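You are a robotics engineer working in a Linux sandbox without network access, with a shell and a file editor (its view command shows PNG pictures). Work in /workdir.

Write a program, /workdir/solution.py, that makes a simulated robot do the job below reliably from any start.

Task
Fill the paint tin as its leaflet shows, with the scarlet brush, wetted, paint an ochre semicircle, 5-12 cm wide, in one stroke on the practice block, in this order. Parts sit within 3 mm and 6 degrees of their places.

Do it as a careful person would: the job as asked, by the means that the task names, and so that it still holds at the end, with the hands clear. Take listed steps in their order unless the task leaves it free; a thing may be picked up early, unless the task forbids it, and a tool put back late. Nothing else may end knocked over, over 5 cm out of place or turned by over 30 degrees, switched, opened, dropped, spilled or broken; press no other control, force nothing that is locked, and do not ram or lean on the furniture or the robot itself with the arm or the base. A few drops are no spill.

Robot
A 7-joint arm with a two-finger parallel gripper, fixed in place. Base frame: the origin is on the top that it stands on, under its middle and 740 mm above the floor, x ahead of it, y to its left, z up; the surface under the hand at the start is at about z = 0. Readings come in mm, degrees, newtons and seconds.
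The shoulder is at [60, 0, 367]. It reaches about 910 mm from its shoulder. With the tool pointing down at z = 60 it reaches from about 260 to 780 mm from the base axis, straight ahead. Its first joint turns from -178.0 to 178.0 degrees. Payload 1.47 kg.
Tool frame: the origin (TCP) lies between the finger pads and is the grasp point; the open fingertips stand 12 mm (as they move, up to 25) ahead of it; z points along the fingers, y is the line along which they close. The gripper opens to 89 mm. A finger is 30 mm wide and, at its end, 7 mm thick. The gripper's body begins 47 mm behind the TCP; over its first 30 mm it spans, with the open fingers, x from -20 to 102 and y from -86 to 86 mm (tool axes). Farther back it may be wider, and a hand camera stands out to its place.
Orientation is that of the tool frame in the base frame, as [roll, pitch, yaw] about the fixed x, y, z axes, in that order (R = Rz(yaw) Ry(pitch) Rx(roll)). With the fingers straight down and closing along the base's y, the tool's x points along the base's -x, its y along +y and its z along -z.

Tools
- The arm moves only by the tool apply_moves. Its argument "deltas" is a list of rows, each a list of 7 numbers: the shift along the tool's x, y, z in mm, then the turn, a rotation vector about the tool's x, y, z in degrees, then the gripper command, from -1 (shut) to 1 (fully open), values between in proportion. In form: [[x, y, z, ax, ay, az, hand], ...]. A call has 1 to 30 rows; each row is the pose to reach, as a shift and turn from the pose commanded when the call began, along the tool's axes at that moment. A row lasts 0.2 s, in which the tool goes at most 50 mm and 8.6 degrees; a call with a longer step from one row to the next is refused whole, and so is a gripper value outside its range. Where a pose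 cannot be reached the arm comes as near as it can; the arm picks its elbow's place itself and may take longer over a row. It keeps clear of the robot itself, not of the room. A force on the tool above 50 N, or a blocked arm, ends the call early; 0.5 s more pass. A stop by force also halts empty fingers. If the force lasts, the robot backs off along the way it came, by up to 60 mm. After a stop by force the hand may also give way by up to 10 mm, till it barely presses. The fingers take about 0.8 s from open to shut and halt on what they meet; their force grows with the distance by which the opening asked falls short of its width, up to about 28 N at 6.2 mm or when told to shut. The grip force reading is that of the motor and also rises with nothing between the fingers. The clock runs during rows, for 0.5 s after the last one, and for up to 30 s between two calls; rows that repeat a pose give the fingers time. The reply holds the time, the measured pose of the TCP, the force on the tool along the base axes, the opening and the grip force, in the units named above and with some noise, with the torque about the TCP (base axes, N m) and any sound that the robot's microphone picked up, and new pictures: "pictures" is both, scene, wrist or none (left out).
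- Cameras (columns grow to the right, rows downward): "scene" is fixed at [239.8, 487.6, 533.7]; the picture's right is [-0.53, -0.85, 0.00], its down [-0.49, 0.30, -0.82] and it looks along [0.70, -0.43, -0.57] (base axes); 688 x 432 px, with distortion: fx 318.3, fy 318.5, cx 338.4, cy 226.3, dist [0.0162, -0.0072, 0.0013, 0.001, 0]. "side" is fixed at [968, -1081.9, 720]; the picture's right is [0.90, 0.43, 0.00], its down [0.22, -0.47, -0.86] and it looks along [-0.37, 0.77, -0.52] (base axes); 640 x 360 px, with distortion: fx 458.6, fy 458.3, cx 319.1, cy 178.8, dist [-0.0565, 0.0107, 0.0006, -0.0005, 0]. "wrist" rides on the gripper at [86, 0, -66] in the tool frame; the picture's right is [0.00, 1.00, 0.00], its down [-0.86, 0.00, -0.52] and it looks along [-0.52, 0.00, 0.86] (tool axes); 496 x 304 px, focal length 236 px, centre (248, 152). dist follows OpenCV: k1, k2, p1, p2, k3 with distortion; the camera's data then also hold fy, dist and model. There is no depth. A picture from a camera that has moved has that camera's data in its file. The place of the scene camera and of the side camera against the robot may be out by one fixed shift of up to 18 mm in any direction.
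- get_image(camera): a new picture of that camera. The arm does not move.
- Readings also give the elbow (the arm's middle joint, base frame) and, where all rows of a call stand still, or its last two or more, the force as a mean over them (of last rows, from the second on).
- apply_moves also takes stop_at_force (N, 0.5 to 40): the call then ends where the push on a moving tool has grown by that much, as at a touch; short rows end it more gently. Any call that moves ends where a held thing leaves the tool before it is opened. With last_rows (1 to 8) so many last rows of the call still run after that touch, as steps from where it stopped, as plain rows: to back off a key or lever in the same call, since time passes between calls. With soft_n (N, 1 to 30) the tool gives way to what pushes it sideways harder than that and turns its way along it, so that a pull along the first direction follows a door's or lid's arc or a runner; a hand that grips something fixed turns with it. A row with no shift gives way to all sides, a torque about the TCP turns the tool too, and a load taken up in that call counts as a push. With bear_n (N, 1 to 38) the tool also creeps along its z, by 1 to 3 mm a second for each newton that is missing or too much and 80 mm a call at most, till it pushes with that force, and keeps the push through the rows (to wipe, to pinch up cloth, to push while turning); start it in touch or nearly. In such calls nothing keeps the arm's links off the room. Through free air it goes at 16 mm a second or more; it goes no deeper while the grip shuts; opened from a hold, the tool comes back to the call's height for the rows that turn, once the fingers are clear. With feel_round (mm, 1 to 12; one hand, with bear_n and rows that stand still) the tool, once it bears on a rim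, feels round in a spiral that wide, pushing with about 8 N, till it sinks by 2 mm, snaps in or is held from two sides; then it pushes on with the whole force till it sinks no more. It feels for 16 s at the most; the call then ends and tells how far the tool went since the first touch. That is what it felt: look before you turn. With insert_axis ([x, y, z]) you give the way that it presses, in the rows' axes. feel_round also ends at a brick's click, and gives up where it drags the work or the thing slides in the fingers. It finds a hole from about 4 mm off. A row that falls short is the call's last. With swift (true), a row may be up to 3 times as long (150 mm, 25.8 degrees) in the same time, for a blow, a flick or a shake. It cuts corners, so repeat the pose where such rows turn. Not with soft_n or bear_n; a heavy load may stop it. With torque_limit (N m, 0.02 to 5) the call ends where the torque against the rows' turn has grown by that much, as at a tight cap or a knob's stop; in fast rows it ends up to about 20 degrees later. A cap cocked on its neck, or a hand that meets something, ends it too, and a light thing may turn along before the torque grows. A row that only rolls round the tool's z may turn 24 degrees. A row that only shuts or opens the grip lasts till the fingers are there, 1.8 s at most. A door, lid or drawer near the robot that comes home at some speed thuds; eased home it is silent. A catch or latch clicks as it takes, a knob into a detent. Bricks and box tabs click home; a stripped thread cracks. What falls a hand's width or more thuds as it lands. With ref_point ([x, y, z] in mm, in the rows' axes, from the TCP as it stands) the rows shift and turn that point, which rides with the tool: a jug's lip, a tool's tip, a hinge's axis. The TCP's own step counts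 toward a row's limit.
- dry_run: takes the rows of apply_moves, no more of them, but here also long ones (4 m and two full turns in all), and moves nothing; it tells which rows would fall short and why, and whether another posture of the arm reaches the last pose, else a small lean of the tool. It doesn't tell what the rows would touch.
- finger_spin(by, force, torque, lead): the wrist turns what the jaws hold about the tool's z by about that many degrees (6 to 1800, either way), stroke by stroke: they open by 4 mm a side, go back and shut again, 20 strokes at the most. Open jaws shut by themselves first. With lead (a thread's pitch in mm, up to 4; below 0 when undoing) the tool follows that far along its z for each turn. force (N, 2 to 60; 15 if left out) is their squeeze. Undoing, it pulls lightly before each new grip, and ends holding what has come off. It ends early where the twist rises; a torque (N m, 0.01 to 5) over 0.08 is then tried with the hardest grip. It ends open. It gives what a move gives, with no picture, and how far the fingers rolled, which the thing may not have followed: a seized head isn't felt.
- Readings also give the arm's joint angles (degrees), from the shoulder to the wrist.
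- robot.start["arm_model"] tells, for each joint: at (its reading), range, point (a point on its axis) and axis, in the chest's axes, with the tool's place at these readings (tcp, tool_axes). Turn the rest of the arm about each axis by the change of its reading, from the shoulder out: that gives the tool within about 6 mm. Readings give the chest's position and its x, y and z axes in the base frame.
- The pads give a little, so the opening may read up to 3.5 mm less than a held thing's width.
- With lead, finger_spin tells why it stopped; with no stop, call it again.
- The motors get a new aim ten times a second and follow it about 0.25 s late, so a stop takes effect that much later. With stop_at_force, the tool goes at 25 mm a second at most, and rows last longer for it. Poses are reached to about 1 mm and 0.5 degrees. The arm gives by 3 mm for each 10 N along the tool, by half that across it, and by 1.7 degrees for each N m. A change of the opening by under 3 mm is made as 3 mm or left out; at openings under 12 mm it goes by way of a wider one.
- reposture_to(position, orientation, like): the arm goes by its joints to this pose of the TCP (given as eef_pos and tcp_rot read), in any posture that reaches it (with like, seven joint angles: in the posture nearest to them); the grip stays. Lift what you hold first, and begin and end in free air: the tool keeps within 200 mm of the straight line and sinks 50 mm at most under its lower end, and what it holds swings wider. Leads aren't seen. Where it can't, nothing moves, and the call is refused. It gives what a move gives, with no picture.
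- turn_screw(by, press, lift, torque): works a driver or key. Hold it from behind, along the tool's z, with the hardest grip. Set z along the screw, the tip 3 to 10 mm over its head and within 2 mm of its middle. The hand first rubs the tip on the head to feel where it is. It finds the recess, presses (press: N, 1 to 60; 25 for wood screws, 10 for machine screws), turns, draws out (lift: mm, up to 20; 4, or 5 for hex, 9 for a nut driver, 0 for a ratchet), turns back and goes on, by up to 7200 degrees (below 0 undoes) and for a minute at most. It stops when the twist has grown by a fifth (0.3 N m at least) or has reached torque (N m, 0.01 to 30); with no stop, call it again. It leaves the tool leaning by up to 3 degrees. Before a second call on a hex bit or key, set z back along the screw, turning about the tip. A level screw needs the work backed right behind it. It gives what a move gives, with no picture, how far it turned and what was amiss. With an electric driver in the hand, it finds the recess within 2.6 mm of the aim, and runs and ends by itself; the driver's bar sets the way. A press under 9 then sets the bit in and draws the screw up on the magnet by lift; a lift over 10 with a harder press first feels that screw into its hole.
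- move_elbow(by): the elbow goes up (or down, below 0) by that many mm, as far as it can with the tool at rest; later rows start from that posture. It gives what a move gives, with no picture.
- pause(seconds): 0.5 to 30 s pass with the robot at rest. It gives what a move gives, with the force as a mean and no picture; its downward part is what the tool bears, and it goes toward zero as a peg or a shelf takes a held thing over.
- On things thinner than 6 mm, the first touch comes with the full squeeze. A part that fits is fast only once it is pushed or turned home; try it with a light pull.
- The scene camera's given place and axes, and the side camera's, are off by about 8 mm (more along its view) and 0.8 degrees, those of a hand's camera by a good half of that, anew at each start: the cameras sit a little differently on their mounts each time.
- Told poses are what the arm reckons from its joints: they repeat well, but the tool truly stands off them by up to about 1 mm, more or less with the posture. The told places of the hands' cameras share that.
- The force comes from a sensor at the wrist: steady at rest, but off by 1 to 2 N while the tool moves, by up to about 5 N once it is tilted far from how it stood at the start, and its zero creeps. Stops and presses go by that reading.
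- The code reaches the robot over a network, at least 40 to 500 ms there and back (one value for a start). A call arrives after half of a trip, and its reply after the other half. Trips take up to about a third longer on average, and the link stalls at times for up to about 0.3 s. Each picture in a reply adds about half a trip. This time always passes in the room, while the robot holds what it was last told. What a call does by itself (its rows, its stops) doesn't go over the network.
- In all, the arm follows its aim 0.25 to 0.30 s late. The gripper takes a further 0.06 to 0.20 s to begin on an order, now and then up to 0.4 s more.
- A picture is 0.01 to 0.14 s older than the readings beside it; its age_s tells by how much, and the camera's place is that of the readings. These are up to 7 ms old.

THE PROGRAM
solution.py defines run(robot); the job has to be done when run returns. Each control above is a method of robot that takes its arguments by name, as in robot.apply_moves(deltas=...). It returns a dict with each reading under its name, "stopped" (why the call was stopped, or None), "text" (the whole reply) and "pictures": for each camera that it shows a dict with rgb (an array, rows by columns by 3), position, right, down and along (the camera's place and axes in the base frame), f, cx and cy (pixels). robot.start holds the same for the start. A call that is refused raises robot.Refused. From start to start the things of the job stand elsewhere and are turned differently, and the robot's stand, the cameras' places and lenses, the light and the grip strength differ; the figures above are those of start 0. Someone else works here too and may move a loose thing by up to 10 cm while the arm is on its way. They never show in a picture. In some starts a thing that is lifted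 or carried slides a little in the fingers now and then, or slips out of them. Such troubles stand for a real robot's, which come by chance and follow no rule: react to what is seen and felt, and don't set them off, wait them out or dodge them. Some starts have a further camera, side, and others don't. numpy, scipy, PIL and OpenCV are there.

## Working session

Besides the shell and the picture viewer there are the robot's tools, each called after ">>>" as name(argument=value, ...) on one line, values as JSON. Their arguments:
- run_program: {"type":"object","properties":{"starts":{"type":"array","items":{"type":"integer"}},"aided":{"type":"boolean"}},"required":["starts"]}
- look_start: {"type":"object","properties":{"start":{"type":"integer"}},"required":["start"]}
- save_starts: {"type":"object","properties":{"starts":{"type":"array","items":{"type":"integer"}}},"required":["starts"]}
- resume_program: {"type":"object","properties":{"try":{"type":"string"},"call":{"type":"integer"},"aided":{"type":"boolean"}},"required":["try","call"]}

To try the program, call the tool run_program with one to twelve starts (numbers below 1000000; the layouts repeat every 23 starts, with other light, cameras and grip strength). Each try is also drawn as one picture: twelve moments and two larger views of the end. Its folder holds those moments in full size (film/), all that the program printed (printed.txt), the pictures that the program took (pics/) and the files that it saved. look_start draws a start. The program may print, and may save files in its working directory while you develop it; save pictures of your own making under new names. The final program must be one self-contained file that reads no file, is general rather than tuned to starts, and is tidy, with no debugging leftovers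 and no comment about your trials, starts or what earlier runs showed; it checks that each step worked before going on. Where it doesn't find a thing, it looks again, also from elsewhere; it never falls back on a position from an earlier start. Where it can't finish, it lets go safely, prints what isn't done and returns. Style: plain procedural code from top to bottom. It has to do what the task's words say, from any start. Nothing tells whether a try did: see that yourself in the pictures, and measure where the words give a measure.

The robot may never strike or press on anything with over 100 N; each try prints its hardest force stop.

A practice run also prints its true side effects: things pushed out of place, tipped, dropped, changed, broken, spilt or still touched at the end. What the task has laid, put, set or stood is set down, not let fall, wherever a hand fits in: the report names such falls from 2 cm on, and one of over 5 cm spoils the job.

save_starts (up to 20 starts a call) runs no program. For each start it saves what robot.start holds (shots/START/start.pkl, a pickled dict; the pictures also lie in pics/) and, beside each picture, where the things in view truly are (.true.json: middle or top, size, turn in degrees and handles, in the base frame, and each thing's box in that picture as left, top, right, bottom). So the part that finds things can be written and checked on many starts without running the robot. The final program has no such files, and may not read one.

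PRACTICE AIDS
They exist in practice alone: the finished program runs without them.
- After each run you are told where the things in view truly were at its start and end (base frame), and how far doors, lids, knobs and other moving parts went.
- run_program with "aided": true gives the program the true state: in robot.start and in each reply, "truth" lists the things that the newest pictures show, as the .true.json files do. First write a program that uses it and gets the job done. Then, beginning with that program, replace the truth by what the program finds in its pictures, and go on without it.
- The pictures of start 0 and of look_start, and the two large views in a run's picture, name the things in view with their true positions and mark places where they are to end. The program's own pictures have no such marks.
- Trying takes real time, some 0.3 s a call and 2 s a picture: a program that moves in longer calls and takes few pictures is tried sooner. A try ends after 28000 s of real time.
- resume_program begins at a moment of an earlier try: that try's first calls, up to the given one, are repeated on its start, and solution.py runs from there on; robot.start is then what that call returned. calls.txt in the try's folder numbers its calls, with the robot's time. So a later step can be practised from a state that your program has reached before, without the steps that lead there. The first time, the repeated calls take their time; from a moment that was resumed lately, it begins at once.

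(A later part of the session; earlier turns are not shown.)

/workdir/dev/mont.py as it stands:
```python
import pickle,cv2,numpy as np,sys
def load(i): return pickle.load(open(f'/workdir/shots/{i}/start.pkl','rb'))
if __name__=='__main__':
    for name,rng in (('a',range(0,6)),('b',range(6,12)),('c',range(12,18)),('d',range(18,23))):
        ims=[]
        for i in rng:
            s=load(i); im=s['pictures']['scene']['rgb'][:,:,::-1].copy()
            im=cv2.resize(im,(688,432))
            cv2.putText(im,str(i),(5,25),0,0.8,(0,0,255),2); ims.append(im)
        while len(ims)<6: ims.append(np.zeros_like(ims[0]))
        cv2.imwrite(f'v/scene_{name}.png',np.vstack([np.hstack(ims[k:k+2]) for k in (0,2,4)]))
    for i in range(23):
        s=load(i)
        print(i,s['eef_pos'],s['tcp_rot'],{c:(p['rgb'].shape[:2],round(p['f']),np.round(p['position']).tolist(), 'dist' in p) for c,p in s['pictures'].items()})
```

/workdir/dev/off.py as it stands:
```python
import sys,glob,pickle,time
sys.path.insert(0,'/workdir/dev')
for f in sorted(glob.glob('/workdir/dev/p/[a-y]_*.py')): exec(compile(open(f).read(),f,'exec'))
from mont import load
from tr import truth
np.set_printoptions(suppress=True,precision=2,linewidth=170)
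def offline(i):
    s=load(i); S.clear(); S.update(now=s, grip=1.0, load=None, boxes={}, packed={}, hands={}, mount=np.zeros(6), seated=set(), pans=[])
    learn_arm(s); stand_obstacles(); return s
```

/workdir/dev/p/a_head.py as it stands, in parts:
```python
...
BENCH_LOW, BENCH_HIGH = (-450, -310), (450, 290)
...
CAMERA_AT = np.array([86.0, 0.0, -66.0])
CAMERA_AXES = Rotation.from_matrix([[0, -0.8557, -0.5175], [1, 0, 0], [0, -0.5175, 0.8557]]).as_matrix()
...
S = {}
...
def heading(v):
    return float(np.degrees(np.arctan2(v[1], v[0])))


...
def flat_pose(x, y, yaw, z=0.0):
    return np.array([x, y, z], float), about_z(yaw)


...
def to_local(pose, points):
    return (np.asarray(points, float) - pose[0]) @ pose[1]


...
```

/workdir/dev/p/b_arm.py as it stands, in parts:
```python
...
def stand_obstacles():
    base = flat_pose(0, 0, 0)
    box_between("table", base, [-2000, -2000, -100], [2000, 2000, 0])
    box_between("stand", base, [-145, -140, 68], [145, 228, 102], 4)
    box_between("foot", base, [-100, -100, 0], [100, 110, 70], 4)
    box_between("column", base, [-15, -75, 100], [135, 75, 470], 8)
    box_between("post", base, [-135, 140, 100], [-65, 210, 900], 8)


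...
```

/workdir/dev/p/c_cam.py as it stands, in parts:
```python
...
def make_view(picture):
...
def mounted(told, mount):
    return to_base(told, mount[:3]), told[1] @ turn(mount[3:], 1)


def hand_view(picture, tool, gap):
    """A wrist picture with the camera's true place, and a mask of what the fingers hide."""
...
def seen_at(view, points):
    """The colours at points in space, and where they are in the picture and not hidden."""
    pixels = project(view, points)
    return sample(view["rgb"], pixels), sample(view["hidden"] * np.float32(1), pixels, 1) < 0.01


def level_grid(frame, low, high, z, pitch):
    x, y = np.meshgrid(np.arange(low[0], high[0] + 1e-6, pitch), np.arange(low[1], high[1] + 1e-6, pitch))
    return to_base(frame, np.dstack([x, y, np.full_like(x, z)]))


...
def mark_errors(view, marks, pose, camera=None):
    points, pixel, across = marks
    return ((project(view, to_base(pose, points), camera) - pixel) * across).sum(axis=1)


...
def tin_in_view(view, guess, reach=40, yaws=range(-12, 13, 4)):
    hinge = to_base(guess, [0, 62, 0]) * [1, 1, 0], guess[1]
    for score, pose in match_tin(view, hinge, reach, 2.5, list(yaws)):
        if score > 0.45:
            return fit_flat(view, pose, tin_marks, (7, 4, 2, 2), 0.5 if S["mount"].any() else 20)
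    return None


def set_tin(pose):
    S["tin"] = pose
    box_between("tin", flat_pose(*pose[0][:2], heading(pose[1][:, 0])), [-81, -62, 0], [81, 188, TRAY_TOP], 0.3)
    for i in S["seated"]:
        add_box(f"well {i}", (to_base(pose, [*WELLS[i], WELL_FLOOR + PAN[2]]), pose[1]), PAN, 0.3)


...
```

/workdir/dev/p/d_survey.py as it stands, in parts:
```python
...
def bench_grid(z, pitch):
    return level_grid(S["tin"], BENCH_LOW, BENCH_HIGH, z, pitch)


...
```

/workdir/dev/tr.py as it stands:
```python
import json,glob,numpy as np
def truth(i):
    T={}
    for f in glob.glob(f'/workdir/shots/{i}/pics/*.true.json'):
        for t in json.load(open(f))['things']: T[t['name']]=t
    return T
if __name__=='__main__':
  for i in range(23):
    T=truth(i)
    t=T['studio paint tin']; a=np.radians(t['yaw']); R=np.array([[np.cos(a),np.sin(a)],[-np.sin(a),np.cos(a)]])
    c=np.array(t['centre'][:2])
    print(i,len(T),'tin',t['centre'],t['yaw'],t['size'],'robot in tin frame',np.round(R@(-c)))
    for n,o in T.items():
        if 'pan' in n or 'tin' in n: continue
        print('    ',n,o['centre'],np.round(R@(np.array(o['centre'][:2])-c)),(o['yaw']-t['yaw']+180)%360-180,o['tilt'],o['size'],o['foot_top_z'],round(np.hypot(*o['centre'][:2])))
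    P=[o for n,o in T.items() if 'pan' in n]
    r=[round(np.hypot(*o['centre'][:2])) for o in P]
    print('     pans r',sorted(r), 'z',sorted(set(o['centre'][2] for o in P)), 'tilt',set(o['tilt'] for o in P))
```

>>> run_program(starts=[4,6,12,14,16,18,20,22], aided=true)

```text
start 4: the program ran to its end; ended at 224 s after 104 calls; force stops 0; side effects: none; picture: runs/012_start4/film.png
truly, at the start (base frame, mm): studio paint tin middle [227.0, 415.0, 17.0], turned -91.0 degrees; lemon yellow whole pan middle [150.0, 785.0, 18.0], turned 30.0 degrees; yellow ochre whole pan middle [212.0, 551.0, 18.0], turned 108.0 degrees; orange whole pan middle [431.0, 302.0, 18.0], turned -9.0 degrees; cadmium red whole pan middle [276.0, 562.0, 18.0], turned 91.0 degrees; rose whole pan middle [147.0, 558.0, 18.0], turned 40.0 degrees; violet whole pan middle [253.0, 784.0, 18.0], turned -153.0 degrees; cobalt blue whole pan middle [416.0, 664.0, 18.0], turned 107.0 degrees; turquoise whole pan middle [130.0, 707.0, 10.0], turned 166.0 degrees; sap green whole pan middle [244.0, 687.0, 18.0], turned 178.0 degrees; burnt umber whole pan middle [224.0, 600.0, 18.0], turned -64.0 degrees; lamp black whole pan middle [131.0, 502.0, 12.0], turned -51.0 degrees; chinese white whole pan middle [447.0, 559.0, 18.0], turned -12.0 degrees; travel brush tube middle [380.0, 613.0, 24.0], turned -91.0 degrees; scarlet brush middle [313.0, 139.0, 27.0], turned 89.0 degrees; practice block middle [214.0, 210.0, 16.0], turned -91.0 degrees
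truly, at the end (base frame, mm): studio paint tin middle [227.0, 415.0, 17.0], turned -91.0 degrees; lemon yellow whole pan middle [150.0, 785.0, 18.0], turned 30.0 degrees; yellow ochre whole pan middle [212.0, 551.0, 18.0], turned 108.0 degrees; orange whole pan middle [431.0, 302.0, 18.0], turned -9.0 degrees; cadmium red whole pan middle [276.0, 562.0, 18.0], turned 91.0 degrees; rose whole pan middle [147.0, 558.0, 18.0], turned 40.0 degrees; violet whole pan middle [253.0, 784.0, 18.0], turned -153.0 degrees; cobalt blue whole pan middle [416.0, 664.0, 18.0], turned 107.0 degrees; turquoise whole pan middle [130.0, 707.0, 10.0], turned 166.0 degrees; sap green whole pan middle [244.0, 687.0, 18.0], turned 178.0 degrees; burnt umber whole pan middle [224.0, 600.0, 18.0], turned -64.0 degrees; lamp black whole pan middle [131.0, 502.0, 12.0], turned -51.0 degrees; chinese white whole pan middle [447.0, 559.0, 18.0], turned -12.0 degrees; travel brush tube middle [380.0, 613.0, 24.0], turned -91.0 degrees; scarlet brush middle [313.0, 139.0, 27.0], turned 89.0 degrees; practice block middle [214.0, 210.0, 16.0], turned -91.0 degrees
tin [228.73 416.73   9.33] -91.03491676362547
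cal [227.05 414.92  -0.44] -90.76878530553205 [-0.64  4.7   8.52  0.23  0.   -0.29]
posture off [ 89.87  -0.24   0.02 137.35 -27.6   63.59 140.88] [ 74.3  -0.5  15.5 137.6 -27.6  63.4 141. ]
real 179

start 6: the program ran to its end; ended at 142 s after 83 calls; force stops 0; side effects: none; picture: runs/012_start6/film.png
truly, at the start (base frame, mm): studio paint tin middle [429.0, 81.0, 17.0], turned -134.0 degrees; lemon yellow whole pan middle [584.0, 229.0, 18.0], turned 117.0 degrees; yellow ochre whole pan middle [404.0, 208.0, 10.0], turned -54.0 degrees; orange whole pan middle [667.0, 13.0, 18.0], turned -162.0 degrees; cadmium red whole pan middle [766.0, 237.0, 18.0], turned 23.0 degrees; rose whole pan middle [565.0, 276.0, 18.0], turned 74.0 degrees; violet whole pan middle [391.0, 416.0, 6.0], turned -81.0 degrees; cobalt blue whole pan middle [762.0, 127.0, 18.0], turned 119.0 degrees; turquoise whole pan middle [460.0, 274.0, 6.0], turned -47.0 degrees; sap green whole pan middle [522.0, 191.0, 18.0], turned -131.0 degrees; burnt umber whole pan middle [642.0, 351.0, 18.0], turned 94.0 degrees; lamp black whole pan middle [585.0, 323.0, 18.0], turned 103.0 degrees; chinese white whole pan middle [645.0, 138.0, 18.0], turned 146.0 degrees; travel brush tube middle [677.0, 120.0, 24.0], turned -134.0 degrees; scarlet brush middle [303.0, -179.0, 27.0], turned 46.0 degrees; practice block middle [280.0, -59.0, 16.0], turned -134.0 degrees
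truly, at the end (base frame, mm): studio paint tin middle [429.0, 81.0, 17.0], turned -134.0 degrees; lemon yellow whole pan middle [584.0, 229.0, 18.0], turned 117.0 degrees; yellow ochre whole pan middle [404.0, 208.0, 10.0], turned -54.0 degrees; orange whole pan middle [667.0, 13.0, 18.0], turned -162.0 degrees; cadmium red whole pan middle [766.0, 237.0, 18.0], turned 23.0 degrees; rose whole pan middle [565.0, 276.0, 18.0], turned 74.0 degrees; violet whole pan middle [391.0, 416.0, 6.0], turned -81.0 degrees; cobalt blue whole pan middle [762.0, 127.0, 18.0], turned 119.0 degrees; turquoise whole pan middle [460.0, 274.0, 6.0], turned -47.0 degrees; sap green whole pan middle [522.0, 191.0, 18.0], turned -131.0 degrees; burnt umber whole pan middle [642.0, 351.0, 18.0], turned 94.0 degrees; lamp black whole pan middle [585.0, 323.0, 18.0], turned 103.0 degrees; chinese white whole pan middle [645.0, 138.0, 18.0], turned 146.0 degrees; travel brush tube middle [677.0, 120.0, 24.0], turned -134.0 degrees; scarlet brush middle [303.0, -179.0, 27.0], turned 46.0 degrees; practice block middle [280.0, -59.0, 16.0], turned -134.0 degrees
tin [428.45  89.51   2.8 ] -134.39929757097227
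posture off [ 16.3    0.55   0.   150.8    0.02  28.66 -29.31] [ 10.3   0.5   6.1 150.8  -0.6  28.6 -28.9]
posture off [ 22.63   1.48  -0.45 152.78 -57.98  27.2  119.34] [ 15.5   1.4   6.8 152.7 -58.   27.6 119.6]
posture off [ 17.05   1.91   0.   149.1    0.02  29.   151.44] [ 10.9   1.9   6.  149.   -0.5  29.2 151.6]
cal [428.31  80.93  -0.43] -133.99388951995937 [ 7.28  0.36  1.97 -0.28  0.1  -0.39]
posture off [-53.34 -16.06  -0.05 170.48   0.05  -4.41  -0.05] [-54.1 -16.   -1.2 170.2  -6.9  -4.2   4.8]
posture off [ 10.97 -15.1   -0.05 169.64   0.05  -4.54  -0.05] [  9.  -15.3   0.5 169.6  -6.4  -4.2   5.2]
posture off [ -62.47    3.97    1.31  155.45   48.64   39.97 -148.02] [ -54.7    4.1   -6.5  155.3   49.1   40.5 -148.2]
real 134

start 12: the program crashed; ended at 47 s after 24 calls; force stops 0; side effects: none; picture: runs/012_start12/film.png
truly, at the start (base frame, mm): studio paint tin middle [509.0, -184.0, 17.0], turned -45.0 degrees; lemon yellow whole pan middle [315.0, -36.0, 18.0], turned 124.0 degrees; yellow ochre whole pan middle [392.0, -32.0, 18.0], turned 62.0 degrees; orange whole pan middle [423.0, 23.0, 18.0], turned 138.0 degrees; cadmium red whole pan middle [450.0, 148.0, 18.0], turned -131.0 degrees; rose whole pan middle [296.0, 51.0, 18.0], turned 26.0 degrees; violet whole pan middle [306.0, -133.0, 10.0], turned -95.0 degrees; cobalt blue whole pan middle [320.0, 136.0, 18.0], turned -96.0 degrees; turquoise whole pan middle [231.0, 35.0, 18.0], turned 149.0 degrees; sap green whole pan middle [190.0, -201.0, 6.0], turned -172.0 degrees; burnt umber whole pan middle [191.0, -137.0, 6.0], turned -119.0 degrees; lamp black whole pan middle [239.0, -167.0, 6.0], turned 177.0 degrees; chinese white whole pan middle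 [563.0, 51.0, 18.0], turned 113.0 degrees; travel brush tube middle [474.0, 64.0, 24.0], turned -45.0 degrees; scarlet brush middle [767.0, -315.0, 27.0], turned 135.0 degrees; practice block middle [647.0, -336.0, 16.0], turned -45.0 degrees
truly, at the end (base frame, mm): studio paint tin middle [509.0, -184.0, 17.0], turned -45.0 degrees; lemon yellow whole pan middle [315.0, -36.0, 18.0], turned 124.0 degrees; yellow ochre whole pan middle [392.0, -32.0, 18.0], turned 62.0 degrees; orange whole pan middle [423.0, 23.0, 18.0], turned 138.0 degrees; cadmium red whole pan middle [450.0, 148.0, 18.0], turned -131.0 degrees; rose whole pan middle [296.0, 51.0, 18.0], turned 26.0 degrees; violet whole pan middle [306.0, -133.0, 10.0], turned -95.0 degrees; cobalt blue whole pan middle [320.0, 136.0, 18.0], turned -96.0 degrees; turquoise whole pan middle [231.0, 35.0, 18.0], turned 149.0 degrees; sap green whole pan middle [190.0, -201.0, 6.0], turned -172.0 degrees; burnt umber whole pan middle [191.0, -137.0, 6.0], turned -119.0 degrees; lamp black whole pan middle [239.0, -167.0, 6.0], turned 177.0 degrees; chinese white whole pan middle [563.0, 51.0, 18.0], turned 113.0 degrees; travel brush tube middle [474.0, 64.0, 24.0], turned -45.0 degrees; scarlet brush middle [767.0, -315.0, 27.0], turned 135.0 degrees; practice block middle [647.0, -336.0, 16.0], turned -45.0 degrees
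tin [ 510.13 -181.87   13.36] -45.04138789717457
Traceback (most recent call last):
  File "solution.py", line 753, in run
    tin=calibrate(tin); print('cal',tin[0],heading(tin[1][:,0]),S['mount'])
  File "solution.py", line 692, in calibrate
    raise Trouble("the pictures of the tin do not agree")
<run_path>.Trouble: the pictures of the tin do not agree

start 14: the program ran to its end; ended at 172 s after 102 calls; force stops 0; side effects: none; picture: runs/012_start14/film.png
truly, at the start (base frame, mm): studio paint tin middle [230.0, 410.0, 17.0], turned -90.0 degrees; lemon yellow whole pan middle [259.0, 586.0, 18.0], turned -14.0 degrees; yellow ochre whole pan middle [174.0, 787.0, 18.0], turned 66.0 degrees; orange whole pan middle [482.0, 433.0, 10.0], turned 6.0 degrees; cadmium red whole pan middle [355.0, 697.0, 18.0], turned 29.0 degrees; rose whole pan middle [132.0, 606.0, 10.0], turned -7.0 degrees; violet whole pan middle [177.0, 678.0, 18.0], turned 28.0 degrees; cobalt blue whole pan middle [262.0, 777.0, 18.0], turned -131.0 degrees; turquoise whole pan middle [251.0, 672.0, 18.0], turned 18.0 degrees; sap green whole pan middle [90.0, 343.0, 6.0], turned 45.0 degrees; burnt umber whole pan middle [192.0, 585.0, 18.0], turned 73.0 degrees; lamp black whole pan middle [99.0, 727.0, 6.0], turned 50.0 degrees; chinese white whole pan middle [312.0, 530.0, 18.0], turned 42.0 degrees; travel brush tube middle [381.0, 610.0, 24.0], turned -90.0 degrees; scarlet brush middle [320.0, 135.0, 27.0], turned 90.0 degrees; practice block middle [220.0, 205.0, 16.0], turned -90.0 degrees
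truly, at the end (base frame, mm): studio paint tin middle [230.0, 410.0, 17.0], turned -90.0 degrees; lemon yellow whole pan middle [259.0, 586.0, 18.0], turned -14.0 degrees; yellow ochre whole pan middle [174.0, 787.0, 18.0], turned 66.0 degrees; orange whole pan middle [482.0, 433.0, 10.0], turned 6.0 degrees; cadmium red whole pan middle [355.0, 697.0, 18.0], turned 29.0 degrees; rose whole pan middle [132.0, 606.0, 10.0], turned -7.0 degrees; violet whole pan middle [177.0, 678.0, 18.0], turned 28.0 degrees; cobalt blue whole pan middle [262.0, 777.0, 18.0], turned -131.0 degrees; turquoise whole pan middle [251.0, 672.0, 18.0], turned 18.0 degrees; sap green whole pan middle [90.0, 343.0, 6.0], turned 45.0 degrees; burnt umber whole pan middle [192.0, 585.0, 18.0], turned 73.0 degrees; lamp black whole pan middle [99.0, 727.0, 6.0], turned 50.0 degrees; chinese white whole pan middle [312.0, 530.0, 18.0], turned 42.0 degrees; travel brush tube middle [381.0, 610.0, 24.0], turned -90.0 degrees; scarlet brush middle [320.0, 135.0, 27.0], turned 90.0 degrees; practice block middle [220.0, 205.0, 16.0], turned -90.0 degrees
tin [233.75 414.89   1.64] -90.57290379828743
cal [228.9  411.01  -0.26] -90.01385599236288 [-0.39  4.67 -0.22 -0.05 -0.33 -0.61]
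real 155

start 16: the program ran to its end; ended at 167 s after 91 calls; force stops 0; side effects: none; picture: runs/012_start16/film.png
truly, at the start (base frame, mm): studio paint tin middle [230.0, 310.0, 17.0], turned -90.0 degrees; lemon yellow whole pan middle [256.0, 654.0, 18.0], turned 124.0 degrees; yellow ochre whole pan middle [117.0, 274.0, 6.0], turned 175.0 degrees; orange whole pan middle [454.0, 400.0, 18.0], turned 172.0 degrees; cadmium red whole pan middle [412.0, 589.0, 18.0], turned 127.0 degrees; rose whole pan middle [203.0, 460.0, 18.0], turned -7.0 degrees; violet whole pan middle [48.0, 567.0, 6.0], turned -6.0 degrees; cobalt blue whole pan middle [264.0, 421.0, 18.0], turned 97.0 degrees; turquoise whole pan middle [251.0, 610.0, 18.0], turned -96.0 degrees; sap green whole pan middle [197.0, 659.0, 18.0], turned 137.0 degrees; burnt umber whole pan middle [158.0, 504.0, 18.0], turned -78.0 degrees; lamp black whole pan middle [96.0, 585.0, 6.0], turned 129.0 degrees; chinese white whole pan middle [446.0, 498.0, 18.0], turned -20.0 degrees; travel brush tube middle [380.0, 510.0, 24.0], turned -90.0 degrees; scarlet brush middle [320.0, 35.0, 27.0], turned 90.0 degrees; practice block middle [220.0, 105.0, 16.0], turned -90.0 degrees
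truly, at the end (base frame, mm): studio paint tin middle [230.0, 310.0, 17.0], turned -90.0 degrees; lemon yellow whole pan middle [256.0, 654.0, 18.0], turned 124.0 degrees; yellow ochre whole pan middle [117.0, 274.0, 6.0], turned 175.0 degrees; orange whole pan middle [454.0, 400.0, 18.0], turned 172.0 degrees; cadmium red whole pan middle [412.0, 589.0, 18.0], turned 127.0 degrees; rose whole pan middle [203.0, 460.0, 18.0], turned -7.0 degrees; violet whole pan middle [48.0, 567.0, 6.0], turned -6.0 degrees; cobalt blue whole pan middle [264.0, 421.0, 18.0], turned 97.0 degrees; turquoise whole pan middle [251.0, 610.0, 18.0], turned -96.0 degrees; sap green whole pan middle [197.0, 659.0, 18.0], turned 137.0 degrees; burnt umber whole pan middle [158.0, 504.0, 18.0], turned -78.0 degrees; lamp black whole pan middle [96.0, 585.0, 6.0], turned 129.0 degrees; chinese white whole pan middle [446.0, 498.0, 18.0], turned -20.0 degrees; travel brush tube middle [380.0, 510.0, 24.0], turned -90.0 degrees; scarlet brush middle [320.0, 35.0, 27.0], turned 90.0 degrees; practice block middle [220.0, 105.0, 16.0], turned -90.0 degrees
tin [226.72 308.46   6.3 ] -90.02258750824878
posture off [ 71.03  -3.03   0.89 157.05 -55.16  29.25 121.63] [ 57.7  -3.1  14.4 157.2 -54.5  28.9 121.4]
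posture off [ 65.25  -3.18   0.   154.36  -0.01  28.81 155.29] [ 56.5  -3.4   9.  154.6   1.3  28.7 154.4]
cal [229.67 310.81  -0.15] -89.97399943935989 [ 0.36 -1.62  5.1   0.22  0.15 -0.04]
posture off [ 79.38   0.09  -0.   152.57  -0.14  -2.66   0.12] [ 65.2   0.1  13.7 152.5  -2.5  -2.5   1.9]
posture off [ 45.43  -6.63   0.7  144.97 -26.64  63.29 143.25] [ 38.7  -6.8   7.5 145.  -25.8  63.1 142.9]
posture off [ 38.69  -2.98   0.03 156.24  -0.13  -3.27   0.12] [ 43.8  -3.1  -6.2 156.2  -4.7  -2.9   3.7]
posture off [ 57.89  29.49  -0.01 134.23   0.01 -13.72   0.01] [ 55.9  29.5   3.6 134.3   8.2 -14.1  -7.9]
posture off [ -20.58   -1.09    0.    161.77   47.55   40.05 -150.77] [  -9.2   -1.4  -11.5  161.9   47.1   39.9 -150.4]
real 148

start 18: the program ran to its end; ended at 166 s after 82 calls; force stops 0; side effects: none; picture: runs/012_start18/film.png
truly, at the start (base frame, mm): studio paint tin middle [505.0, 238.0, 17.0], turned 0.0 degrees; lemon yellow whole pan middle [273.0, 193.0, 18.0], turned 37.0 degrees; yellow ochre whole pan middle [137.0, 220.0, 18.0], turned -92.0 degrees; orange whole pan middle [385.0, 371.0, 18.0], turned 55.0 degrees; cadmium red whole pan middle [136.0, 275.0, 18.0], turned 65.0 degrees; rose whole pan middle [402.0, 134.0, 10.0], turned 65.0 degrees; violet whole pan middle [336.0, 213.0, 18.0], turned -174.0 degrees; cobalt blue whole pan middle [110.0, 341.0, 18.0], turned -176.0 degrees; turquoise whole pan middle [352.0, -43.0, 6.0], turned -135.0 degrees; sap green whole pan middle [671.0, 99.0, 6.0], turned 16.0 degrees; burnt umber whole pan middle [461.0, 127.0, 6.0], turned -23.0 degrees; lamp black whole pan middle [211.0, 155.0, 18.0], turned 84.0 degrees; chinese white whole pan middle [329.0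, 351.0, 18.0], turned -114.0 degrees; travel brush tube middle [305.0, 388.0, 24.0], turned 0.0 degrees; scarlet brush middle [780.0, 327.0, 27.0], turned 180.0 degrees; practice block middle [710.0, 227.0, 16.0], turned 0.0 degrees
truly, at the end (base frame, mm): studio paint tin middle [505.0, 238.0, 17.0], turned 0.0 degrees; lemon yellow whole pan middle [320.0, 268.0, 18.0], turned 37.0 degrees; yellow ochre whole pan middle [137.0, 220.0, 18.0], turned -92.0 degrees; orange whole pan middle [385.0, 371.0, 18.0], turned 55.0 degrees; cadmium red whole pan middle [136.0, 275.0, 18.0], turned 65.0 degrees; rose whole pan middle [402.0, 134.0, 10.0], turned 65.0 degrees; violet whole pan middle [336.0, 213.0, 18.0], turned -174.0 degrees; cobalt blue whole pan middle [110.0, 341.0, 18.0], turned -176.0 degrees; turquoise whole pan middle [352.0, -43.0, 6.0], turned -135.0 degrees; sap green whole pan middle [671.0, 99.0, 6.0], turned 16.0 degrees; burnt umber whole pan middle [461.0, 127.0, 6.0], turned -23.0 degrees; lamp black whole pan middle [211.0, 155.0, 18.0], turned 84.0 degrees; chinese white whole pan middle [329.0, 351.0, 18.0], turned -114.0 degrees; travel brush tube middle [305.0, 388.0, 24.0], turned 0.0 degrees; scarlet brush middle [780.0, 327.0, 27.0], turned 180.0 degrees; practice block middle [710.0, 227.0, 16.0], turned 0.0 degrees
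tin [502.71 235.29  -0.28] 0.28260031578186573
cal [506.76 238.19  -0.28] -0.011928100931771777 [-1.03 -4.19 -2.17  0.2  -0.05  0.29]
posture off [  41.24    3.23    0.    163.12    0.01   13.66 -160.95] [  34.2    3.3    6.7  163.2   -1.4   13.5 -160.2]
real 147

start 20: the program ran to its end; ended at 217 s after 121 calls; force stops 0; side effects: none; picture: runs/012_start20/film.png
truly, at the start (base frame, mm): studio paint tin middle [453.0, 127.0, 17.0], turned -135.0 degrees; lemon yellow whole pan middle [577.0, 305.0, 18.0], turned 44.0 degrees; yellow ochre whole pan middle [592.0, 403.0, 12.0], turned -132.0 degrees; orange whole pan middle [755.0, 132.0, 18.0], turned 37.0 degrees; cadmium red whole pan middle [779.0, 312.0, 18.0], turned 168.0 degrees; rose whole pan middle [717.0, 355.0, 18.0], turned 166.0 degrees; violet whole pan middle [269.0, 139.0, 6.0], turned -167.0 degrees; cobalt blue whole pan middle [616.0, 240.0, 18.0], turned 19.0 degrees; turquoise whole pan middle [634.0, 351.0, 18.0], turned 91.0 degrees; sap green whole pan middle [653.0, 456.0, 14.0], turned -133.0 degrees; burnt umber whole pan middle [323.0, 139.0, 10.0], turned 135.0 degrees; lamp black whole pan middle [389.0, 214.0, 10.0], turned -75.0 degrees; chinese white whole pan middle [637.0, -34.0, 13.0], turned 101.0 degrees; travel brush tube middle [700.0, 162.0, 24.0], turned -135.0 degrees; scarlet brush middle [322.0, -131.0, 27.0], turned 45.0 degrees; practice block middle [301.0, -11.0, 16.0], turned -135.0 degrees
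truly, at the end (base frame, mm): studio paint tin middle [453.0, 127.0, 17.0], turned -135.0 degrees; lemon yellow whole pan middle [577.0, 305.0, 18.0], turned 44.0 degrees; yellow ochre whole pan middle [592.0, 403.0, 12.0], turned -132.0 degrees; orange whole pan middle [755.0, 132.0, 18.0], turned 37.0 degrees; cadmium red whole pan middle [779.0, 312.0, 18.0], turned 168.0 degrees; rose whole pan middle [717.0, 355.0, 18.0], turned 166.0 degrees; violet whole pan middle [269.0, 139.0, 6.0], turned -167.0 degrees; cobalt blue whole pan middle [616.0, 240.0, 18.0], turned 19.0 degrees; turquoise whole pan middle [634.0, 351.0, 18.0], turned 91.0 degrees; sap green whole pan middle [653.0, 456.0, 14.0], turned -133.0 degrees; burnt umber whole pan middle [323.0, 139.0, 10.0], turned 135.0 degrees; lamp black whole pan middle [389.0, 214.0, 10.0], turned -75.0 degrees; chinese white whole pan middle [637.0, -34.0, 13.0], turned 101.0 degrees; travel brush tube middle [700.0, 162.0, 24.0], turned -135.0 degrees; scarlet brush middle [322.0, -131.0, 27.0], turned 45.0 degrees; practice block middle [301.0, -11.0, 16.0], turned -135.0 degrees
tin [452.24 129.93   5.34] -134.77581607906563
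cal [451.97 127.25   0.17] -135.08550978014796 [2.33 3.65 3.31 0.28 0.04 0.26]
posture off [ 13.48  -2.13   0.23 140.3  -27.48  62.91 141.98] [ 22.5  -2.3  -8.9 140.4 -27.7  62.9 141.9]
posture off [ 55.09  -6.84  -0.01 160.82   0.01  -3.98  -0.01] [ 54.1  -6.8   3.7 160.6  11.5  -3.8  -9. ]
posture off [ 30.32   4.14   0.   164.93   0.01  10.93  62.45] [ 37.1   4.3  -6.1 164.8   2.1  11.2  61. ]
posture off [ 25.41   4.14   0.   164.93   0.01  10.93 -62.47] [ 17.8   4.3   6.9 165.   -3.2  10.5 -60. ]
posture off [ 33.04  14.68   0.   162.16  -0.01 -11.83   0.  ] [ 30.5  14.8   5.5 161.9  11.1 -11.7  -8.6]
posture off [ -53.11    2.84    1.02  156.88   48.48   39.98 -148.65] [ -46.7    2.7   -5.2  156.9   48.7   40.2 -148.7]
real 180

start 22: the program ran to its end; ended at 180 s after 97 calls; force stops 0; side effects: none; picture: runs/012_start22/film.png
truly, at the start (base frame, mm): studio paint tin middle [490.0, 230.0, 17.0], turned 0.0 degrees; lemon yellow whole pan middle [270.0, 127.0, 6.0], turned 171.0 degrees; yellow ochre whole pan middle [269.0, -20.0, 6.0], turned 55.0 degrees; orange whole pan middle [465.0, 478.0, 6.0], turned -96.0 degrees; cadmium red whole pan middle [118.0, 281.0, 18.0], turned 85.0 degrees; rose whole pan middle [423.0, 123.0, 10.0], turned -51.0 degrees; violet whole pan middle [330.0, 237.0, 18.0], turned -93.0 degrees; cobalt blue whole pan middle [208.0, 376.0, 18.0], turned 177.0 degrees; turquoise whole pan middle [165.0, 243.0, 18.0], turned -118.0 degrees; sap green whole pan middle [308.0, 178.0, 18.0], turned 72.0 degrees; burnt umber whole pan middle [197.0, 191.0, 18.0], turned -49.0 degrees; lamp black whole pan middle [174.0, 121.0, 10.0], turned -91.0 degrees; chinese white whole pan middle [280.0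, 297.0, 18.0], turned -117.0 degrees; travel brush tube middle [290.0, 380.0, 24.0], turned 0.0 degrees; scarlet brush middle [765.0, 320.0, 27.0], turned 180.0 degrees; practice block middle [695.0, 220.0, 16.0], turned 0.0 degrees
truly, at the end (base frame, mm): studio paint tin middle [490.0, 230.0, 17.0], turned 0.0 degrees; lemon yellow whole pan middle [270.0, 127.0, 6.0], turned 171.0 degrees; yellow ochre whole pan middle [269.0, -20.0, 6.0], turned 55.0 degrees; orange whole pan middle [465.0, 478.0, 6.0], turned -96.0 degrees; cadmium red whole pan middle [118.0, 281.0, 18.0], turned 85.0 degrees; rose whole pan middle [423.0, 123.0, 10.0], turned -51.0 degrees; violet whole pan middle [330.0, 237.0, 18.0], turned -93.0 degrees; cobalt blue whole pan middle [208.0, 376.0, 18.0], turned 177.0 degrees; turquoise whole pan middle [165.0, 243.0, 18.0], turned -118.0 degrees; sap green whole pan middle [308.0, 178.0, 18.0], turned 72.0 degrees; burnt umber whole pan middle [197.0, 191.0, 18.0], turned -49.0 degrees; lamp black whole pan middle [174.0, 121.0, 10.0], turned -91.0 degrees; chinese white whole pan middle [280.0, 297.0, 18.0], turned -117.0 degrees; travel brush tube middle [290.0, 380.0, 24.0], turned 0.0 degrees; scarlet brush middle [765.0, 320.0, 27.0], turned 180.0 degrees; practice block middle [695.0, 220.0, 16.0], turned 0.0 degrees
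tin [491.43 229.64   2.58] 0.22574765775126304
cal [490.89 230.15  -0.45] 0.06430701650736946 [ 1.99 -3.11  1.64 -0.53 -0.4   0.19]
posture off [  30.      1.45   -0.    170.77   -0.04    7.77 -161.07] [  20.6    1.2    8.7  171.1   -3.     7.6 -158.6]
real 155
```

```bash
cd /workdir && cat >> dev/off.py <<'EOF'

import json
def data(i):
    f=sorted(glob.glob(f'/workdir/runs/*_start{i}/data.pkl'))[-1]; D=pickle.load(open(f,'rb')); offline(i); S['mount']=D['mount']; set_tin(D['tin'])
    for v in D['survey']+D['cup']+[v for n,vs in D['close'] for v in vs]: v['rgb']=v['rgb'].astype('f4')
    return D
def picview(d,n,gap=88.8):
    p=json.load(open(f'{d}/pics/{n}_wrist.json')); p['rgb']=cv2.imread(f'{d}/pics/{n}_wrist.png')[:,:,::-1]
    v=make_view(p); R=v['told'][1]@CAMERA_AXES.T
    return hand_view(p,(v['told'][0]-R@CAMERA_AT,R),gap)
def picnames(d): return sorted(f.split('/')[-1].split('_')[0] for f in glob.glob(d+'/pics/*_wrist.png'))
def tile(ims,cols,name='a'):
    ims=[np.clip(i,0,255).astype('u1') for i in ims]
    while len(ims)%cols: ims.append(ims[0]*0)
    cv2.imwrite(f'/workdir/v/{name}.png',np.vstack([np.hstack(ims[k:k+cols]) for k in range(0,len(ims),cols)])[:,:,::-1])
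EOF
cat > dev/t5.py <<'EOF'
exec(open('dev/off.py').read())
ims=[]
for i in (18,16,20,22):
    D=data(i); G=bench_grid(12,1); best=np.full(G.shape[:2],1e9); im=np.zeros(G.shape,'f4')
    for v in D['survey']:
        rgb,ok=seen_at(v,G); line=G-v['pose'][0]; d=np.linalg.norm(line[...,:2],axis=2); d[~ok]=1e9; m=d<best; im[m]=rgb[m]; best[m]=d[m]
    im=im.copy()
    P=to_local(S['tin'],np.array([[-140,-130,0],[140,-130,0],[140,220,0],[-140,220,0]]))[:,:2]-BENCH_LOW
    cv2.polylines(im,[P.astype(np.int32)],True,(255,0,0),1); ims.append(im[::-1])
tile(ims,2)
EOF
python3 dev/t5.py
```

```text
(no output)
```

View /workdir/v/a.png

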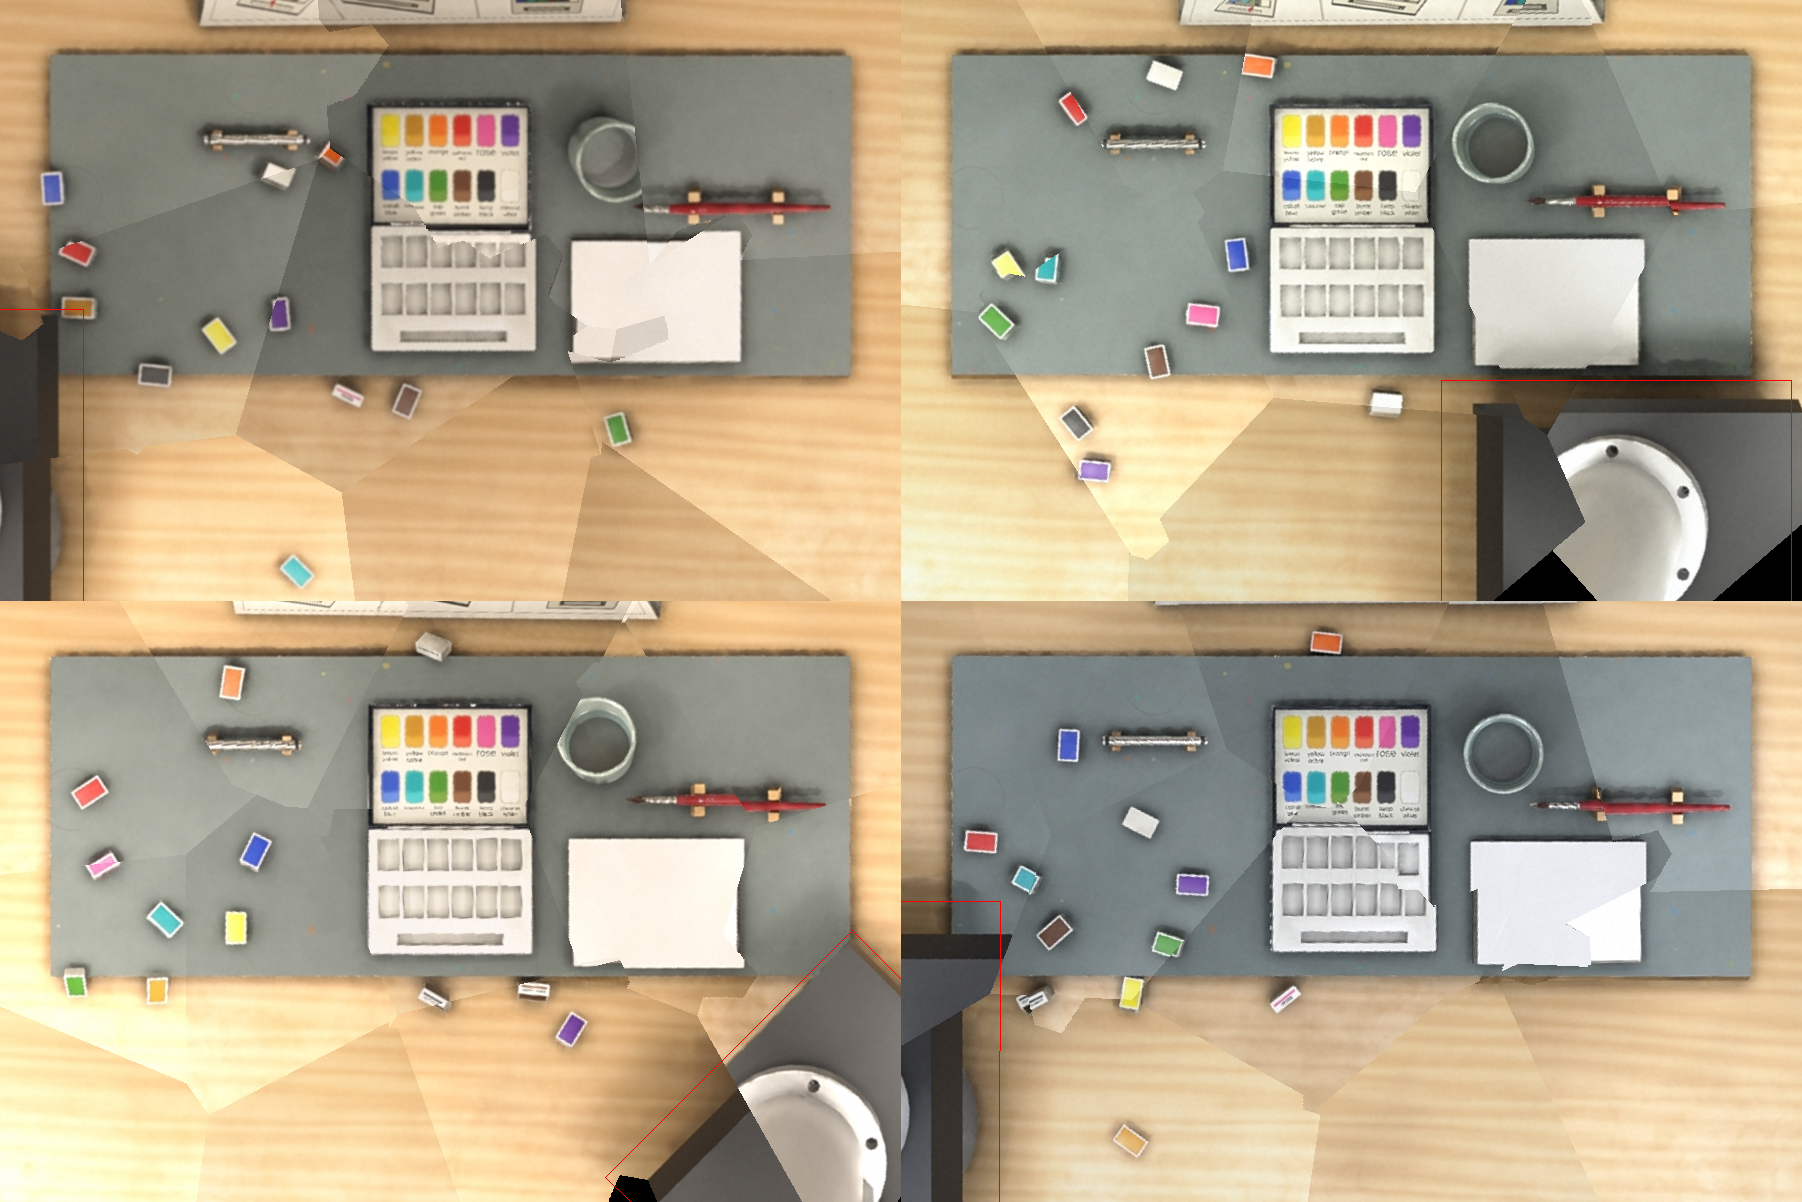

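```bash
cd /workdir && cat > dev/t5.py <<'EOF'
exec(open('dev/off.py').read())
ims=[]
for i in (18,16,20,22):
    D=data(i); G=level_grid(flat_pose(0,0,0),(-60,-170),(180,260),100,.75)
    vs=sorted(D['survey'],key=lambda v:-seen_at(v,G)[1].mean())[:2]
    for v in vs:
        im=seen_at(v,G)[0].copy()*1.5; print(i,v['pose'][0])
        P=(np.array([[-140,-130],[140,-130],[140,220],[-140,220]])-[-60,-170])/.75
        cv2.polylines(im,[P.astype(np.int32)],True,(255,0,0),1); ims.append(im[::-1])
tile(ims,4)
EOF
python3 dev/t5.py
```

```text
18 [281.18 -43.77 311.9 ]
18 [247.03 224.6  311.77]
16 [ 207.72 -100.03  311.37]
16 [  8.71 350.49 310.87]
20 [ 148.04 -162.34  312.26]
20 [259.65 236.67 311.96]
22 [ 85.38 342.55 310.69]
22 [295.78 -16.64 309.98]
```

View /workdir/v/a.png

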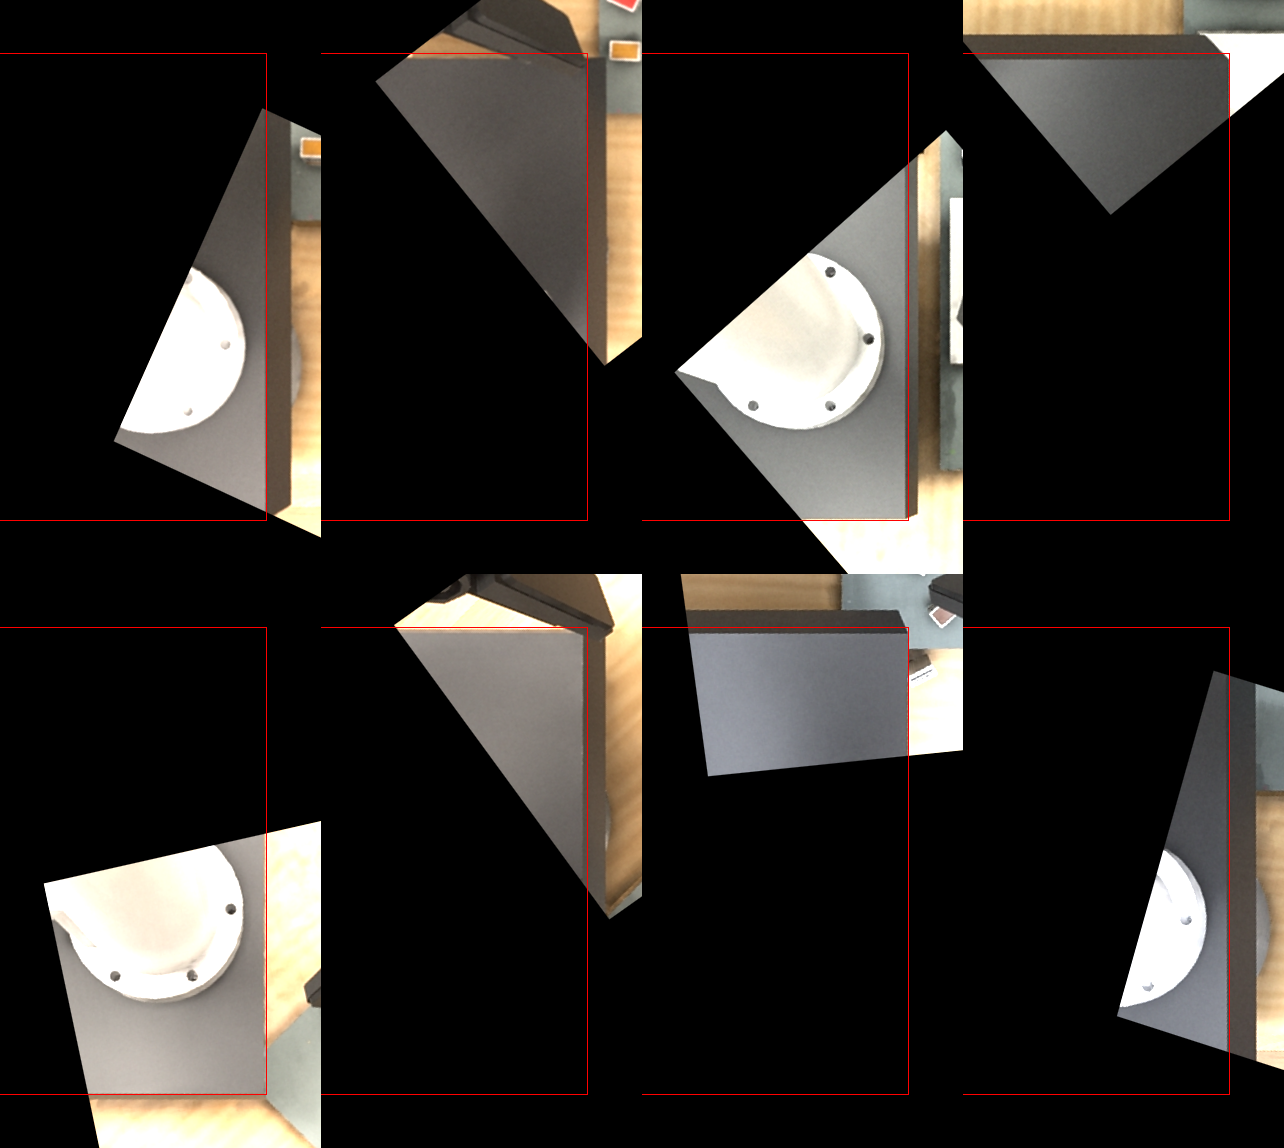

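```bash
cd /workdir && sed -i 's/\[-145, -140, 68\], \[145, 228, 102\], 4/[-141, -132, 67], [141, 219, 101], 4/' dev/p/b_arm.py && cat > dev/t1.py <<'EOF'
exec(open('dev/off.py').read())
offline(12); d='runs/012_start12'
tin=flat_pose(510.13,-181.87,-45.04,13.36); ims=[]; fits=[]
for n in picnames(d)[1:]:
    v=picview(d,n); f=tin_in_view(v,tin); im=v['rgb'].copy()
    if f:
        fits.append((v,f[1])); print(n,f[0][0],round(heading(f[0][1][:,0]),2),len(f[1][0]))
        for p in f[1][1]: cv2.circle(im,tuple(np.round(p).astype(int)),1,(255,0,0),-1)
    ims.append(im)
tile(ims,3)
def errors(x):
    seen = [mark_errors(view, marks, flat_pose(*x[6:]), mounted(view["told"], x[:6])) for view, marks in fits[1:]]
    return np.concatenate(seen + [x[:3] / 10, x[3:6], x[9:] * 2])
fit = least_squares(errors, [0] * 6 + [*tin[0][:2], heading(tin[1][:, 0]), 0], loss="soft_l1", f_scale=0.5); x=fit.x; print(x)
for view,marks in fits: print(np.sqrt(np.mean(mark_errors(view, marks, flat_pose(*x[6:]), mounted(view["told"], x[:6]))**2)))
EOF
python3 dev/t1.py
```

```text
005 [ 510.12 -181.87   13.38] -45.04 109
010 [ 502.36 -182.      9.78] -45.09 86
013 [ 505.88 -183.25    4.37] -44.55 41
015 [ 508.38 -181.67   11.52] -44.92 84
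018 [ 515.99 -187.85   10.23] -44.87 84
020 [ 514.21 -184.39    5.27] -45.17 42
023 [ 505.81 -192.02    9.38] -44.96 78
027 [ 510.   -187.81   11.44] -45.01 76
031 [ 510.29 -188.27   11.26] -44.86 89
[   2.53   -0.32   12.14   -0.15    0.07   -0.04  509.24 -184.72  -44.91   -0.64]
0.4229211894913716
0.21857566872385803
2.676340696962186
0.17594035475530037
0.27810074342214997
2.0048959964561317
0.20212235135224946
0.23881504212349225
0.40737886907594045
```

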